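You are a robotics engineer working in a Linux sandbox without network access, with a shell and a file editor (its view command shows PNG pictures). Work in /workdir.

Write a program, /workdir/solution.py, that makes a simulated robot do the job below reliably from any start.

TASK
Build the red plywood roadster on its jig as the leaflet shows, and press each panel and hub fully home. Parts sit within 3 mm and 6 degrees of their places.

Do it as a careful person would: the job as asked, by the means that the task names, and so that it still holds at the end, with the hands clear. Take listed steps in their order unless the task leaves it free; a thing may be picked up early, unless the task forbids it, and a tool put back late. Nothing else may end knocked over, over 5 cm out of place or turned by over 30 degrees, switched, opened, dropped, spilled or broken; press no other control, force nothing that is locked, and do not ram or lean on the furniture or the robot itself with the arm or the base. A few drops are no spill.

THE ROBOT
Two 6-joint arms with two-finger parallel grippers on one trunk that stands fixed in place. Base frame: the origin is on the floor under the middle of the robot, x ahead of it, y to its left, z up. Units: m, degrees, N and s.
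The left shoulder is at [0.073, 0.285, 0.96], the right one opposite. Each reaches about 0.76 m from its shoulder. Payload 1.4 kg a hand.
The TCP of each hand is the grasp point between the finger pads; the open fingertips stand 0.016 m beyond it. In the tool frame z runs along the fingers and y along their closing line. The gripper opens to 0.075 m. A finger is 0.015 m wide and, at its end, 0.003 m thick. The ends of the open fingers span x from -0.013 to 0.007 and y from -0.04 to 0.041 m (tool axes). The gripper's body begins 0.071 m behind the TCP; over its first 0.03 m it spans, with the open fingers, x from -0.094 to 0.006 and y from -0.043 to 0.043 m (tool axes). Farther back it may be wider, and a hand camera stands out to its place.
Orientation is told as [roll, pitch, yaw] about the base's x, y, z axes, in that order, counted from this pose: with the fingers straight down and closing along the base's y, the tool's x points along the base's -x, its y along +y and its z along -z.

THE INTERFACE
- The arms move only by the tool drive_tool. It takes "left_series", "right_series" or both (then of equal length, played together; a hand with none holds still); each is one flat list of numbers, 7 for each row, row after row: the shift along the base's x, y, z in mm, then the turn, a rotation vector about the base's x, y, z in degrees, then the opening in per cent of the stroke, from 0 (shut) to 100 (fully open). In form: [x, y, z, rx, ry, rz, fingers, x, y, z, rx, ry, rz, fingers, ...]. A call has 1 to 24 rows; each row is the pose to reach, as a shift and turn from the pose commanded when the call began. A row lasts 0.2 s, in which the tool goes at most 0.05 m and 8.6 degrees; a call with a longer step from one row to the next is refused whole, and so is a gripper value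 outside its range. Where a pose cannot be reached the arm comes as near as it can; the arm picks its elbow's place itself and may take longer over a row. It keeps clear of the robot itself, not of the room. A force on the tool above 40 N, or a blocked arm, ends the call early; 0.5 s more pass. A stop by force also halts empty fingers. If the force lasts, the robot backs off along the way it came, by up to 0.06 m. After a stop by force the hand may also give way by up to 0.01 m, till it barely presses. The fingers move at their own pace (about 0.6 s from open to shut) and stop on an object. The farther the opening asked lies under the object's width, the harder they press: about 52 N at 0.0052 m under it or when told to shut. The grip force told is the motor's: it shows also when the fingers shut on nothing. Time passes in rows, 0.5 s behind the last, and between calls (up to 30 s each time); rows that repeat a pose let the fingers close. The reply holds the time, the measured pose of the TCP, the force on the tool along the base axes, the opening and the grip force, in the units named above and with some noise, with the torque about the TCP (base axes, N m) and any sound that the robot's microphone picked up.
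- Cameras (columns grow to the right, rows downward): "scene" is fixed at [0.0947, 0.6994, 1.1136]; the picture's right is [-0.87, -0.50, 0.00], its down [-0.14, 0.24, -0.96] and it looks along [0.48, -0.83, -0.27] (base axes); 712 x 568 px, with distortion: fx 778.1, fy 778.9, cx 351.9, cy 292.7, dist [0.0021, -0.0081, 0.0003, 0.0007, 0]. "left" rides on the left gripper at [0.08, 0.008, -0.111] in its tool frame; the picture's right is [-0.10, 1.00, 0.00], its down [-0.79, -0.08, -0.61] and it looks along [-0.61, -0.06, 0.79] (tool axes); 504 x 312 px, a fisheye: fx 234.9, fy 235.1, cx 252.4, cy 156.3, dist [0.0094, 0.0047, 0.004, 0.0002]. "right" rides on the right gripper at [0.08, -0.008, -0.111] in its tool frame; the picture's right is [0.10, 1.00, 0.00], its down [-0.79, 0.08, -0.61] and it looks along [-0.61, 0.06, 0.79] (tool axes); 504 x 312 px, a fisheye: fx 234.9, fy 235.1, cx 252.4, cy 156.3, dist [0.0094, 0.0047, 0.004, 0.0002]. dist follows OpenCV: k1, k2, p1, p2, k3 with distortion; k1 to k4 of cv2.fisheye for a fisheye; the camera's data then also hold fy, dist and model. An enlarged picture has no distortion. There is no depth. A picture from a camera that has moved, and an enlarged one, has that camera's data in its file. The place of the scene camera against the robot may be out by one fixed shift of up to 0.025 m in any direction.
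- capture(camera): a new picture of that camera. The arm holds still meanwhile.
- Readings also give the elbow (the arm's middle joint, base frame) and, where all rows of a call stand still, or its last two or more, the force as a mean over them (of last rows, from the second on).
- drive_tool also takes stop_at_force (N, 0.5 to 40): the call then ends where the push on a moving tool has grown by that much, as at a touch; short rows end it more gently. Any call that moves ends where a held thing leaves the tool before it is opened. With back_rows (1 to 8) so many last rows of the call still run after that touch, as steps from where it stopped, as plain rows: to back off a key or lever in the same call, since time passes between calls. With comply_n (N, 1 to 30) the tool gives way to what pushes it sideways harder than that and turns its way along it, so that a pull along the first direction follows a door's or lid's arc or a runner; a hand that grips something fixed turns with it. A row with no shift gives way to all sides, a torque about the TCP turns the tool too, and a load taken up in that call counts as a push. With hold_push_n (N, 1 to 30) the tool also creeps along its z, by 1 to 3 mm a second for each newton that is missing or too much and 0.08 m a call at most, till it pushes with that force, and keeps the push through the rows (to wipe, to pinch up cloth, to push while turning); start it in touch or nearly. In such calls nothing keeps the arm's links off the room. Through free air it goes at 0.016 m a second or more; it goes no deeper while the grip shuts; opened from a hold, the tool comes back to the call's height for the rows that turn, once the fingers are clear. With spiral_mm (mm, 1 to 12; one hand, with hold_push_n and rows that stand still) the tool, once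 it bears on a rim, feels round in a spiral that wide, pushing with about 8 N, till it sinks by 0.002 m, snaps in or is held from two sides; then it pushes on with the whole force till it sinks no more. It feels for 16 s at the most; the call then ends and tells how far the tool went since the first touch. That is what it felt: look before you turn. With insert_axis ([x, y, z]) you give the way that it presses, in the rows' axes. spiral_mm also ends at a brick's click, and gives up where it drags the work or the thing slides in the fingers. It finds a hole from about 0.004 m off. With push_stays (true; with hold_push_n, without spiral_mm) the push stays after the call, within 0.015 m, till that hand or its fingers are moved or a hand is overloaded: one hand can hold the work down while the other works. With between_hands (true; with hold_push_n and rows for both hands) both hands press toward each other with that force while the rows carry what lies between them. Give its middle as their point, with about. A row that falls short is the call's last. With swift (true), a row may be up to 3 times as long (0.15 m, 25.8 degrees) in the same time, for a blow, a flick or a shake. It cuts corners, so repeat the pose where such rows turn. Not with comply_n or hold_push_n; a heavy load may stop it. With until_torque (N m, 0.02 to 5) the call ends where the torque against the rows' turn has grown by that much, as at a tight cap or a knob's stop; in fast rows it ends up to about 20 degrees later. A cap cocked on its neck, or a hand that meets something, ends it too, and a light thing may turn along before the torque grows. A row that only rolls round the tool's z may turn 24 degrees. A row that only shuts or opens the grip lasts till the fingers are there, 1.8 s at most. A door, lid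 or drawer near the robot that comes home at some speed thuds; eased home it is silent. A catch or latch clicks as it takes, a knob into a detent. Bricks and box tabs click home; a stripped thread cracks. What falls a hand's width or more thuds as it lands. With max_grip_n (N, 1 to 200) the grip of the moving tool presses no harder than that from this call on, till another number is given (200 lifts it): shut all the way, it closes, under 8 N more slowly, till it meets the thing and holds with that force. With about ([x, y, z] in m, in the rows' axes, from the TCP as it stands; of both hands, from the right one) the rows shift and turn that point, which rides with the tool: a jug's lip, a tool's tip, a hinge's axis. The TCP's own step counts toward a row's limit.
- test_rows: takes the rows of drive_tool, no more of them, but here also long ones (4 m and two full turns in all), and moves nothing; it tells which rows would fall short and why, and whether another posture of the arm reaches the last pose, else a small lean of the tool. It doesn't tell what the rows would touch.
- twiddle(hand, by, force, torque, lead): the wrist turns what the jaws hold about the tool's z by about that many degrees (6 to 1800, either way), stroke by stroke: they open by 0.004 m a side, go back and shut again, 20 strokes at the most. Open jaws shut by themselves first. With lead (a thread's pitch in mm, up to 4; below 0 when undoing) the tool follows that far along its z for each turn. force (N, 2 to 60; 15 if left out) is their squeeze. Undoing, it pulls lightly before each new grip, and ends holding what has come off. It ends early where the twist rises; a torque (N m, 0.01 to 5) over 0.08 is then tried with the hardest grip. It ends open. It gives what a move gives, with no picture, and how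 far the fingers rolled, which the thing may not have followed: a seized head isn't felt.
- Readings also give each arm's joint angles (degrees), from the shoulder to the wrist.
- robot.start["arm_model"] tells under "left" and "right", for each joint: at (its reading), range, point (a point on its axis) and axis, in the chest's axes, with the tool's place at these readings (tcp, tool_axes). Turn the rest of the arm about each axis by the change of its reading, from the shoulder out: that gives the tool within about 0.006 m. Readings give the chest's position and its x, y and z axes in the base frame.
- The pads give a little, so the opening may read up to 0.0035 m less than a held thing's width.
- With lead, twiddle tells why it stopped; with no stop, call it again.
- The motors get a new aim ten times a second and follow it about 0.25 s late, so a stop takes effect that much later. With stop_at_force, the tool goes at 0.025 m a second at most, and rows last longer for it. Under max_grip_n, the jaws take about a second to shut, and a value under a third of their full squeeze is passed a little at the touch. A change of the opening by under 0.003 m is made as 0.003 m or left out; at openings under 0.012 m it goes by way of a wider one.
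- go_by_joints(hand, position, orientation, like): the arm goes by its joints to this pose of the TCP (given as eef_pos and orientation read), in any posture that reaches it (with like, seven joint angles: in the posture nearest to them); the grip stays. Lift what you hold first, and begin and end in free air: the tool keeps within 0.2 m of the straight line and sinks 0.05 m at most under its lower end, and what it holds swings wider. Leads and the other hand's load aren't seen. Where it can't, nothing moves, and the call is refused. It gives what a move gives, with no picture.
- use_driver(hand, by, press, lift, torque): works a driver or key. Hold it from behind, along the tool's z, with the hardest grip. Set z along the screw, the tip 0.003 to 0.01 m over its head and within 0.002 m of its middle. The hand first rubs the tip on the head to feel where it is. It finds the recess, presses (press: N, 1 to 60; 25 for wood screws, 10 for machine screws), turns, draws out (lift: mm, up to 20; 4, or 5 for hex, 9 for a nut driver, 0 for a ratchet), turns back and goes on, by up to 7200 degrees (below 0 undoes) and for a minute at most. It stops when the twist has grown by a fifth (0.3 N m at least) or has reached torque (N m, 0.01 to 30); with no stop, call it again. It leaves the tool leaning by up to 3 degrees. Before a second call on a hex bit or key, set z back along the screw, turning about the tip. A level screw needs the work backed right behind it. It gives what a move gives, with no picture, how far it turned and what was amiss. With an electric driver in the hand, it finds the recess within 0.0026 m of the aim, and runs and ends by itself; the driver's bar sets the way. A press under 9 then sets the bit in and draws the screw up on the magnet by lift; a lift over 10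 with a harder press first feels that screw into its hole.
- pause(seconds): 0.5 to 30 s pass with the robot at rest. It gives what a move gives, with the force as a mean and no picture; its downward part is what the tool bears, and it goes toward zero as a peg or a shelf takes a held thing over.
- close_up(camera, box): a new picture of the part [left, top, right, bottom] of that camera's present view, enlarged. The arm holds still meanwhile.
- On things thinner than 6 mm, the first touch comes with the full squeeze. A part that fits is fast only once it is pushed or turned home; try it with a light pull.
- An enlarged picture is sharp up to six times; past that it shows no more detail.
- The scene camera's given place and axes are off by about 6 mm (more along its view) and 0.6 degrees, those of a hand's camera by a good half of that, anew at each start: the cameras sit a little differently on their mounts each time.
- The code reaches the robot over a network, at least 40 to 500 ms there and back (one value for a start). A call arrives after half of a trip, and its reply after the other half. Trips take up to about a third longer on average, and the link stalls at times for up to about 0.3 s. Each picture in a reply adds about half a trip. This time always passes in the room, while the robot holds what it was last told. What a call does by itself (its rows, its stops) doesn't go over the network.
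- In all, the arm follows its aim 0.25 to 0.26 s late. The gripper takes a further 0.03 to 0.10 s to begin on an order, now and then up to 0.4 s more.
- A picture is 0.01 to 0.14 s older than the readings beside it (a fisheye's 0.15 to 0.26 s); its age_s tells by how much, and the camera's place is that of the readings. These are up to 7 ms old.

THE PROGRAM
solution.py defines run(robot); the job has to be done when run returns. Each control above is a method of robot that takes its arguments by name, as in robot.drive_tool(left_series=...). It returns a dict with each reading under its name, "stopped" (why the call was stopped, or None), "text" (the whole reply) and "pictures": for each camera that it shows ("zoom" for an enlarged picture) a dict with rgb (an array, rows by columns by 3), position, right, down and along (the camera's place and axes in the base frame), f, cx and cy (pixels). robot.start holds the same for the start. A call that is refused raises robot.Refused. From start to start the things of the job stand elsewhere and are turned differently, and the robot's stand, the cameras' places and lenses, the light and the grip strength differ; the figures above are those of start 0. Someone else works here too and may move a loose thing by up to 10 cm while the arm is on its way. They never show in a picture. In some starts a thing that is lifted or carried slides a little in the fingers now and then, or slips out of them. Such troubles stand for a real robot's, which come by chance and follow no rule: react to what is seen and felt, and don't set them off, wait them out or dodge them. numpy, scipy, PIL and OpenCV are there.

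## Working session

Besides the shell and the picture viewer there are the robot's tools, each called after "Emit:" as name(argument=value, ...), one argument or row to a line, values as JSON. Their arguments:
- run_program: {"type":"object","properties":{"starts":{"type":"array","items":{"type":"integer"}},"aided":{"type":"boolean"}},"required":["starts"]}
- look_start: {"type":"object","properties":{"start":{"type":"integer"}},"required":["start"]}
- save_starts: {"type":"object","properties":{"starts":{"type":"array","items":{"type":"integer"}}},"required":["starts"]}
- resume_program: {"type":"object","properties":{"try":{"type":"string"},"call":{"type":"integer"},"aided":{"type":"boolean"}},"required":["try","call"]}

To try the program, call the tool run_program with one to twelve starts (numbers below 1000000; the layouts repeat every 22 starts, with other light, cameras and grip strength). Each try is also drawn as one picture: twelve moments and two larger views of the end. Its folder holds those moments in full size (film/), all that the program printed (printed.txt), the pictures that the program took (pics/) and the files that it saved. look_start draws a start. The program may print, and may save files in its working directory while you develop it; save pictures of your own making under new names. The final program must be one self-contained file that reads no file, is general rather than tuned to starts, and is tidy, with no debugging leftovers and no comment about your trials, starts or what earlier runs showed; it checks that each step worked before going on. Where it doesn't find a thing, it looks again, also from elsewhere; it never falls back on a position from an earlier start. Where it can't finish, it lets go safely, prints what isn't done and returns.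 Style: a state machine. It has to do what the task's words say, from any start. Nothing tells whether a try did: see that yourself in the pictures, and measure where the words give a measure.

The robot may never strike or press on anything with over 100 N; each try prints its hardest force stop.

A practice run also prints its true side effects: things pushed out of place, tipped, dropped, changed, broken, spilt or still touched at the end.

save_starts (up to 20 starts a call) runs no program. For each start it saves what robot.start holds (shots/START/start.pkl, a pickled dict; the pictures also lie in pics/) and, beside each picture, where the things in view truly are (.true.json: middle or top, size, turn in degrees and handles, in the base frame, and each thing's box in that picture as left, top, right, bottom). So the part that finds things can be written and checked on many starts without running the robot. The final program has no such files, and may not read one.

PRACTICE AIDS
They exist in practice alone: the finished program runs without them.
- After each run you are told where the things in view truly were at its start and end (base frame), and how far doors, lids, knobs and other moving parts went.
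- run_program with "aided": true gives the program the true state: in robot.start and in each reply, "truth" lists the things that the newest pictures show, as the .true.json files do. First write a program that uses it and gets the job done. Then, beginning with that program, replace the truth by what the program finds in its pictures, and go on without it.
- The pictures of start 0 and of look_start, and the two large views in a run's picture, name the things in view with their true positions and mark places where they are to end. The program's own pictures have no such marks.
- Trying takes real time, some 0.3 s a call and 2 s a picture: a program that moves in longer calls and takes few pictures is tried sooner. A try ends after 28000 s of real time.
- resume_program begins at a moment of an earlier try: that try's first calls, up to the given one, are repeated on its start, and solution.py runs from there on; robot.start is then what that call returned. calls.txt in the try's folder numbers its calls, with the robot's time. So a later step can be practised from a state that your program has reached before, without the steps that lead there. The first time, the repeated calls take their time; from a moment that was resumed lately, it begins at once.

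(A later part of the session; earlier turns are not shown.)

```bash
cd /workdir; ls; ls dev src runs; wc -l src/*; cat src/10_geometry.py
```

```text
dev
pics
runs
shots
solution.py
src
start0
dev:
P.json
a3.py
a7.py
ba.py
base0.py
base1.py
e1.py
e2.py
e3.py
e4.py
e5.py
e6.py
e7.py
e8.py
f1.py
f2.py
f3.py
f4.py
f5.py
f6.py
k0.py
kin.py
mont.py
pm.py
t1.py
t2.py
t3.py
t4.py
tools.py

runs:
002_start1
003_start0
004_start0
005_start0
006_start0
007_start0
008_start0
009_start15
010_start15
011_start0
011_start10
011_start14
011_start3
011_start5
011_start9

src:
10_geometry.py
20_solids.py
30_models.py
40_vision.py
45_search.py
   83 src/10_geometry.py
  224 src/20_solids.py
  128 src/30_models.py
  206 src/40_vision.py
   50 src/45_search.py
  691 total
"""Builds the red plywood roadster on its jig.

Lengths are in mm, angles in degrees, poses are 4 x 4 matrices in the base frame.

Every part is known as a cut-out of plywood. The hand cameras match these shapes against their pictures, which tells
where a hand truly is, how a part lies in the fingers and whether it has gone home. The arms are steered on that.
"""
import itertools

import cv2
import numpy as np
from scipy.spatial.transform import Rotation

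# ---------------------------------------------------------------------------------------------------------- geometry

X, Y, Z = np.eye(3)


def turn(vector):
    """The pose that turns by a rotation vector."""
    pose = np.eye(4)
    pose[:3, :3] = cv2.Rodrigues(np.radians(np.asarray(vector, float)))[0]
    return pose


def shift(x, y=None, z=None):
    pose = np.eye(4)
    pose[:3, 3] = x if y is None else (x, y, z)
    return pose


def frame(u, v, origin=(0, 0, 0)):
    """The pose whose first two axes are u and v."""
    pose = shift(origin)
    pose[:3, :3] = np.array([u, v, np.cross(u, v)], float).T
    return pose


def inverse(pose):
    result = np.eye(4)
    result[:3, :3] = pose[:3, :3].T
    result[:3, 3] = -pose[:3, :3].T @ pose[:3, 3]
    return result


def apply(pose, points):
    return np.asarray(points, float) @ pose[:3, :3].T + pose[:3, 3]


def twist(motion, pivot):
    """The pose that turns by motion[3:] about the pivot and shifts it by motion[:3]."""
    return shift(pivot + motion[:3]) @ turn(motion[3:]) @ shift(-pivot)


def difference(to, start):
    """Shift and rotation vector that take one pose to another."""
    rotation = Rotation.from_matrix(to[:3, :3] @ start[:3, :3].T)
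    return np.r_[to[:3, 3] - start[:3, 3], rotation.as_rotvec(degrees=True)]


def moved(pose, motion):
    return twist(np.asarray(motion, float), pose[:3, 3]) @ pose


def norm(vectors):
    return np.linalg.norm(vectors, axis=-1)


def unit(vectors):
    return vectors / np.maximum(norm(vectors), 1e-12)[..., None]


def heading(vector):
    return np.degrees(np.arctan2(vector[1], vector[0]))


def spread(shifts, turns, axes=None):
    """Covariance of a motion, from standard deviations along and about the axes of a pose."""
    deviations = np.r_[np.ones(3) * shifts, np.ones(3) * turns]
    basis = np.kron(np.eye(2), np.eye(3) if axes is None else axes[:3, :3])
    return basis @ np.diag(deviations ** 2) @ basis.T
```

```bash
cd /workdir; cat src/20_solids.py src/30_models.py
```

```text
# ------------------------------------------------------------------------------------------------------------ solids

(NOTHING, TABLE, PALE, BURNT, BEECH, RED, BLACK, WHITE, YELLOW, ORANGE, LEATHER, METAL, HAND) = range(13)
COLOURS = np.array([(0, 0, 0), (62, 155, 160), (228, 208, 160), (112, 72, 42), (172, 128, 80), (178, 52, 42),
                    (66, 58, 58), (232, 230, 220), (235, 195, 55), (225, 130, 45), (112, 66, 54), (190, 190, 190),
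                    (66, 66, 66)], float)


def arc(u, v, radius, start, end, count):
    angles = np.radians(np.linspace(start, end, count))
    return list(zip(u + radius * np.cos(angles), v + radius * np.sin(angles)))


def circle(u, v, radius, count=24):
    return arc(u, v, radius, 0, 360, count + 1)[:-1]


def rectangle(u0, u1, v0, v1):
    return [(u0, v0), (u1, v0), (u1, v1), (u0, v1)]


def mirrored(half):
    """An outline from its right half, given from the bottom up."""
    return list(half) + [(-u, v) for u, v in half[::-1] if u]


def wound(points, sense):
    ring = np.array(points, float)
    after = np.roll(ring, -1, axis=0)
    area = np.sum(ring[:, 0] * after[:, 1] - ring[:, 1] * after[:, 0])
    return ring if area * sense > 0 else ring[::-1]


class Slab:
    """A flat cut-out: an outline with holes in the u-v plane of its frame, and prints on both faces."""

    def __init__(self, outline, holes=(), prints=(), thickness=6.0, face=PALE, rim=BURNT, pose=None, sharp=True):
        self.pose = np.eye(4) if pose is None else pose
        self.half, self.face, self.rim, self.sharp = thickness / 2, face, rim, sharp
        self.rings = [wound(outline, 1)] + [wound(hole, -1) for hole in holes]
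        self.prints = [(wound(ring, 1), colour) for ring, colour in prints]
        self.starts = np.vstack(self.rings)
        self.runs = np.vstack([np.roll(ring, -1, axis=0) - ring for ring in self.rings])
        self.normals = unit(self.runs[:, ::-1] * (1, -1))
        self.low = np.r_[self.starts.min(0), -self.half]
        self.high = np.r_[self.starts.max(0), self.half]
        self.scale = min(20.0, 1000 / np.sqrt(np.prod((self.high - self.low)[:2])))
        self.map = self.painted()

    def painted(self):
        width, height = ((self.high - self.low)[:2] * self.scale).astype(int) + 2
        picture = np.zeros((height, width), np.uint8)
        layers = [(self.rings[0], self.face)] + self.prints + [(ring, NOTHING) for ring in self.rings[1:]]
        for ring, colour in layers:
            corners = np.round((ring - self.low[:2]) * self.scale * 16).astype(np.int32)
            cv2.fillPoly(picture, [corners], int(colour), shift=4)
        return picture

    def colour_at(self, points):
        cells = np.round((points - self.low[:2]) * self.scale).astype(int)
        inside = (cells >= 0).all(1) & (cells < self.map.shape[::-1]).all(1)
        colours = np.zeros(len(points), np.uint8)
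        colours[inside] = self.map[cells[inside, 1], cells[inside, 0]]
        return colours

    def hit(self, origin, rays, limit):
        """Which rays meet the slab nearer than their limit, with depth, colour and normal there."""
        rays = np.where(np.abs(rays) < 1e-9, 1e-9, rays)
        first, second = (self.low - origin) / rays, (self.high - origin) / rays
        enter, leave = np.minimum(first, second).max(1), np.maximum(first, second).min(1)
        chosen = np.flatnonzero((enter <= leave) & (leave > 0) & (enter < limit))
        rays = rays[chosen]
        depth, colour, normal = np.full(len(chosen), np.inf), np.zeros(len(chosen), np.uint8), np.zeros_like(rays)
        if len(chosen) and abs(origin[2]) > self.half:
            reach = (np.sign(origin[2]) * self.half - origin[2]) / rays[:, 2]
            colour = self.colour_at(origin[:2] + reach[:, None] * rays[:, :2])
            depth[colour > 0] = reach[colour > 0]
            normal[:, 2] = np.sign(origin[2])
        rest = np.flatnonzero(colour == 0)
        facing = np.flatnonzero(np.sum((origin[:2] - self.starts) * self.normals, 1) > 0)
        if len(rest) and len(facing):
            to, run, ray = self.starts[facing] - origin[:2], self.runs[facing], rays[rest, None]
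            cross = ray[..., 0] * run[:, 1] - ray[..., 1] * run[:, 0] + 1e-12
            reach = (to[:, 0] * run[:, 1] - to[:, 1] * run[:, 0]) / cross
            along = (to[:, 0] * ray[..., 1] - to[:, 1] * ray[..., 0]) / cross
            missed = (along < 0) | (along > 1) | (reach <= 0) | (np.abs(origin[2] + reach * ray[..., 2]) > self.half)
            reach[missed] = np.inf
            depth[rest], colour[rest] = reach.min(1), self.rim
            normal[rest] = np.c_[self.normals[facing[reach.argmin(1)]], np.zeros(len(rest))]
        nearer = depth < limit[chosen]
        return chosen[nearer], depth[nearer], colour[nearer], normal[nearer]

    def lines(self):
        """The edges that can show in a picture, as pairs of points in the frame of the body."""
        pairs = []
        for ring in self.rings + [ring for ring, _ in self.prints]:
            for w in (-self.half, self.half):
                corners = np.c_[ring, np.full(len(ring), w)]
                pairs += zip(corners, np.roll(corners, -1, axis=0))
        for ring in self.rings:
            runs = unit(np.roll(ring, -1, axis=0) - ring)
            for corner in ring[np.sum(runs * np.roll(runs, 1, axis=0), 1) < 0.87]:
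                pairs.append((np.r_[corner, -self.half], np.r_[corner, self.half]))
        return apply(self.pose, pairs)

    def distance(self, points):
        """How far points, in the frame of the body, lie outside the slab."""
        points = apply(inverse(self.pose), points)
        result = norm(np.maximum(np.maximum(self.low - points, points - self.high), 0))
        near = np.flatnonzero(result < 25)
        if len(near):
            to = points[near, None, :2] - self.starts
            share = np.clip(np.sum(to * self.runs, 2) / np.sum(self.runs ** 2, 1), 0, 1)
            across = norm(to - share[..., None] * self.runs).min(1)
            across[self.colour_at(points[near, :2]) > 0] *= -1
            above = np.abs(points[near, 2]) - self.half
            outside = np.hypot(np.maximum(across, 0), np.maximum(above, 0))
            result[near] = outside + np.minimum(np.maximum(across, above), 0)
        return result


class Taper:
    """A solid between two level rectangles, each given as x0, x1, y0, y1, z."""

    def __init__(self, first, second, colour, sharp=False):
        self.pose, self.face, self.sharp = np.eye(4), colour, sharp
        self.corners = np.array([[(u, v, level[4]) for u, v in rectangle(*level[:4])] for level in (first, second)])
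        lower, upper = self.corners
        faces = [lower, upper] + [np.array([lower[k - 1], lower[k], upper[k], upper[k - 1]]) for k in range(4)]
        normals = unit(np.array([np.cross(face[2] - face[0], face[3] - face[1]) for face in faces], float))
        middles = np.mean(faces, 1)
        self.normals = normals * np.sign(np.sum(normals * (middles - middles.mean(0)), 1))[:, None]
        self.heights = np.sum(self.normals * middles, 1)

    def hit(self, origin, rays, limit):
        rate = rays @ self.normals.T + 1e-12
        reach = (self.heights - self.normals @ origin) / rate
        enter = np.where(rate < 0, reach, -np.inf)
        depth = enter.max(1)
        chosen = np.flatnonzero((depth <= np.where(rate > 0, reach, np.inf).min(1)) & (depth > 0) & (depth < limit))
        return chosen, depth[chosen], self.face, self.normals[enter[chosen].argmax(1)]

    def lines(self):
        lower, upper = self.corners
        return np.array([(ring[k - 1], ring[k]) for ring in (lower, upper) for k in range(4)] + list(zip(lower, upper)))

    def distance(self, points):
        return (points @ self.normals.T - self.heights).max(1)


def block(x0, x1, y0, y1, z0, z1, colour):
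    return Taper((x0, x1, y0, y1, z0), (x0, x1, y0, y1, z1), colour)


class Shape:
    """Slabs joined rigidly, with points along their edges."""

    def __init__(self, *slabs):
        self.slabs = slabs
        points, tangents, sharp = [], [], []
        for slab in slabs:
            for start, end in slab.lines():
                count = max(1, int(norm(end - start) / (1.0 if slab.sharp else 3.0)))
                points.append(start + (np.arange(count)[:, None] + 0.5) / count * (end - start))
                tangents += [unit(end - start)] * count
                sharp += [slab.sharp] * count
        order = np.random.default_rng(0).permutation(len(sharp))
        self.points, self.tangents = np.vstack(points)[order], np.array(tangents)[order]
        self.sharp = np.array(sharp)[order]
        self.middle = (self.points.min(0) + self.points.max(0)) / 2
        self.radius = norm(self.points - self.middle).max() + 1


class Body:
    """A shape at a pose, which is counted from its carrier if it has one."""

    def __init__(self, name, shape, local=None, carrier=None):
        self.name, self.shape, self.carrier = name, shape, carrier
        self.local = np.eye(4) if local is None else local

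    @property
    def pose(self):
        return self.local if self.carrier is None else self.carrier.pose @ self.local

    @pose.setter
    def pose(self, pose):
        self.local = pose if self.carrier is None else inverse(self.carrier.pose) @ pose

    @property
    def middle(self):
        return apply(self.pose, self.shape.middle)

    def attach(self, carrier):
        pose = self.pose
        self.carrier = carrier
        self.pose = pose

    def distance(self, points, within=60):
        """How far the nearest of the points lies outside the body."""
        local = apply(inverse(self.pose), points)
        local = local[norm(local - self.shape.middle) < self.shape.radius + within]
        return min(slab.distance(local).min() for slab in self.shape.slabs) if len(local) else within


def cast(bodies, origin, rays):
    """Depth, material, normal and body number of the first thing on each ray."""
    depth, colour = np.full(len(rays), np.inf), np.zeros(len(rays), np.uint8)
    normal, owner = np.zeros_like(rays), np.full(len(rays), -1)
    for number, body in enumerate(bodies):
        to = body.middle - origin
        near = np.flatnonzero(norm(np.cross(rays, to)) < body.shape.radius)
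        for slab in body.shape.slabs if len(near) else ():
            pose = body.pose @ slab.pose
            hit, reach, material, facing = slab.hit(apply(inverse(pose), origin), rays[near] @ pose[:3, :3],
                                                    depth[near])
            hit = near[hit]
            depth[hit], colour[hit], normal[hit], owner[hit] = reach, material, facing @ pose[:3, :3].T, number
    return depth, colour, normal, owner


def shaded(colour, normal):
    return COLOURS[colour] * (0.66 + 0.34 * normal[:, 2:])


# ------------------------------------------------------------------------------------------- the kit and the workplace
# The car's frame has x from nose to tail and its origin in the middle of the floor's top face. A part's own frame is
# parallel to it when the part is in place.

TABLE_HEIGHT, FLOOR_HEIGHT, POCKET_HEIGHT, STAND_HEIGHT = 740.0, 26.0, 7.0, 14.0
ACROSS, ALONG = frame(Y, Z), frame(X, Z)
AXLES, TRACK, AXLE_HEIGHT, STUB_END = (-70, 70), 33, 8, 59.5
RADIATOR_X, FRONT_WALL_X, WINDSCREEN_X, REAR_WALL_X, TAILBOARD_X = STATIONS = (-103, -36, -14, 46, 103)


def slot(u, edge, bottom, edge_beyond=None):
    """The corners of a chamfered slot that opens at an edge, counter-clockwise round the panel."""
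    sign = np.sign(edge - bottom)
    beyond = edge if edge_beyond is None else edge_beyond
    return [(u + sign * 4.8, edge), (u + sign * 3.2, edge - sign * 1.6), (u + sign * 3.2, bottom),
            (u - sign * 3.2, bottom), (u - sign * 3.2, beyond - sign * 1.6), (u - sign * 4.8, beyond)]


def lengthwise(half):
    """An outline that is symmetric about u, from (half width, u) pairs."""
    return [(u, v) for v, u in mirrored(half)]


def mortise(u, half_width):
    return rectangle(u - 3.27, u + 3.27, -half_width - 0.27, half_width + 0.27)


def chassis_shape():
    floor = arc(109, 31, 5, 0, 90, 4) + arc(-109, 31, 5, 90, 180, 4)
    axle = mirrored([(44, 0), (44, 3), (57.9, 3), (STUB_END, 4.6), (STUB_END, 11.4), (57.9, 13), (44, 13), (44, 20)]
                    + slot(TRACK, 20, 11))
    bumper = lengthwise([(38, -114), (42.5, -113), (42.5, -118.4), (14, -125.2)])
    low = -FLOOR_HEIGHT
    return Shape(Slab(floor + [(-u, -v) for u, v in floor], [mortise(x, 8) for x in STATIONS], pose=shift(0, 0, -3)),
                 *[Slab(axle, pose=shift(x, 0, 0) @ ACROSS) for x in AXLES],
                 Slab(bumper, face=BLACK, pose=shift(0, 0, -3)),
                 block(10.3, 31.6, -26.6, 26.6, 0, 12, LEATHER), block(31.6, 37.8, -26.6, 26.6, 0, 27.2, LEATHER),
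                 block(-108, 108, -30, 30, low, -6, BEECH), block(-132.8, -125, -14, 14, low, -2, BEECH),
                 block(116, 124, -14, 14, low, -2, BEECH), block(-134, 146, -20, 20, low, low + 5, BEECH),
                 block(-21.8, 21.8, 36.8, 42, low, -2, BEECH), block(-21.8, 21.8, -42, -36.8, low, -2, BEECH))


def side_shape():
    door = [(15.2 + 17.2 * u, 36 - 8.3 * v) for u, v in arc(0, 0, 1, 0, 180, 9)]
    outline = ([(-113, 0)] + slot(AXLES[0], 0, 11) + slot(AXLES[1], 0, 11)
               + [(119, 0), (125.5, 10), (126.8, 19), (123.5, 28.4), (119.8, 32.2), (112.2, 36)]
               + slot(TAILBOARD_X, 36, 22) + slot(REAR_WALL_X, 36, 22) + door + [(-4, 40)] + slot(WINDSCREEN_X, 40, 22)
               + [(-21.6, 40), (-24.6, 36)] + slot(FRONT_WALL_X, 36, 22) + slot(RADIATOR_X, 36, 22) + [(-113, 36)])
    return Shape(Slab(outline, prints=[(circle(14, 17, 7.5), WHITE)], face=RED, pose=ALONG))


FEET = [(6.4, -5), (8, -3.4), (8, 0)] + slot(TRACK, 0, 22, 8) + [(43, 8), (43, 34)]


def cross_shape(tab, holes=(), prints=(), face=PALE):
    outline = mirrored(FEET + [(40, 37), (30, 38), (27, 44), (tab, 44), (tab, 50.4), (tab - 1.6, 52)])
    return Shape(Slab(outline, holes, prints, face=face, pose=ACROSS))


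def lamps(radius, colour):
    return [(circle(u, 30, radius, 16), colour) for u in (-TRACK, TRACK)]


def windscreen_shape():
    outline = mirrored(FEET + [(39, 39), (33.2, 74.5), (31, 79), (26.7, 82), (0, 84)])
    return Shape(Slab(outline, [mirrored([(28, 52), (25, 74), (0, 76)])], pose=ACROSS))


def wheel_shape():
    holes = [circle(0, 0, 6.2)] + [circle(u, v, 3.8, 16) for u, v in circle(0, 0, 18.2, 6)]
    ring = [(circle(0, 0, 24.65, 48), WHITE), (circle(0, 0, 23.5, 48), BLACK)]
    return Shape(Slab(circle(0, 0, 28, 48), holes, ring, face=BLACK, pose=ALONG))


SHAPES = {
    "chassis": chassis_shape(),
    "side": side_shape(),
    "wall": cross_shape(15, holes=[circle(0, 22, 8)]),
    "radiator": cross_shape(10, face=BLACK, prints=lamps(5.3, YELLOW) + [
        (rectangle(u - 0.85, u + 0.85, 6, 38), METAL) for u in range(-18, 19, 6)]),
    "tailboard": cross_shape(6, face=RED, prints=lamps(4, ORANGE) + [(rectangle(-16, 16, 14, 26), WHITE)]),
    "windscreen": windscreen_shape(),
    "engine cover": Shape(Slab(lengthwise([(22.3, -44.5), (24.3, -42.5), (28, -10.5), (28, 42.5), (26, 44.5)]),
                               [mortise(-33.5, 10), mortise(33.5, 15)], [(rectangle(-27.5, 27.5, -5, 5), WHITE)],
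                               face=RED)),
    "rear deck": Shape(Slab(lengthwise([(26, -40), (28, -38), (28, 16), (18, 38), (0, 40)]),
                            [mortise(-30, 15), mortise(27, 6)],
                            [(circle(-2, 0, 17, 32), BLACK), (circle(-2, 0, 9), RED)], face=RED)),
    "wheel": wheel_shape(),
    "hub": Shape(Slab(circle(0, 0, 13, 32), [rectangle(-3.2, 3.2, -5.2, 5.2)], pose=ALONG)),
    "side rack": Shape(block(-35, 35, -130, 130, 0, 18, BEECH)),
    "panel rack": Shape(block(-52, 52, -105, 105, 0, 17.7, BEECH)),
    "wheel rack": Shape(block(-56, 56, -110, 110, 0, 15.7, BEECH)),
    "stand": Shape(block(-32, 32, -19, 19, 0, STAND_HEIGHT, BEECH)),
    "table": Shape(block(150, 1100, -800, 800, TABLE_HEIGHT - 30, TABLE_HEIGHT, TABLE)),
}


def pocket(kind, x, y, z, yaw=0):
    return kind, shift(x, y, POCKET_HEIGHT + z) @ turn(yaw * Z)


POCKETS = {
    "side rack": [pocket("side", x, 7, 0, -90) for x in (-21, 21)],
    "panel rack": [pocket("radiator", -38, 50, 5), pocket("tailboard", -38, -50, 5), pocket("wall", 0, 50, 5),
                   pocket("wall", 0, -50, 5), pocket("windscreen", 39, 0, 5)],
    "wheel rack": [pocket("wheel", x, y, 28, 90) for x in (0, 42) for y in (-45, 45)]
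                  + [pocket("hub", -42, y, 13, 90) for y in (-90, -30, 30, 90)],
}


def finger_shape(sign):
    levels = [(-4, 5.5, 0, 1.7, 16), (-7, 7, 0, 1.75, 14.5), (-28, 8.1, 0, 6.4, -13.9), (-37, 8.3, 0.8, 10.5, -24),
              (-57, 8.6, 1.7, 15.4, -36), (-94, 9, 3, 22.7, -54), (-94, 9, 3, 22.7, -62)]
    back = [(-11, -9, 1.9, 2.3, 10), (-48, -37, 3.5, 9, -24), (-90, -80, 4, 16, -45)]
    pieces = []
    for rectangles, sharp in ((levels, True), (back, False)):
        rectangles = [(x0, x1, sign * y0, sign * y1, z) for x0, x1, y0, y1, z in rectangles]
        pieces += [Taper(first, second, HAND, sharp) for first, second in zip(rectangles, rectangles[1:])]
    return Shape(*pieces)


SHAPES.update({
    "finger": finger_shape(1),
    "thumb": finger_shape(-1),
    "palm": Shape(block(-94, 9, -44, 44, -101, -61, HAND), block(-74, -14, -30, 30, -200, -101, HAND)),
    "mount": Shape(block(-14, 76, -12, 12, -128, -116, HAND), block(72, 103, -20, 20, -136, -104, HAND)),
})
```

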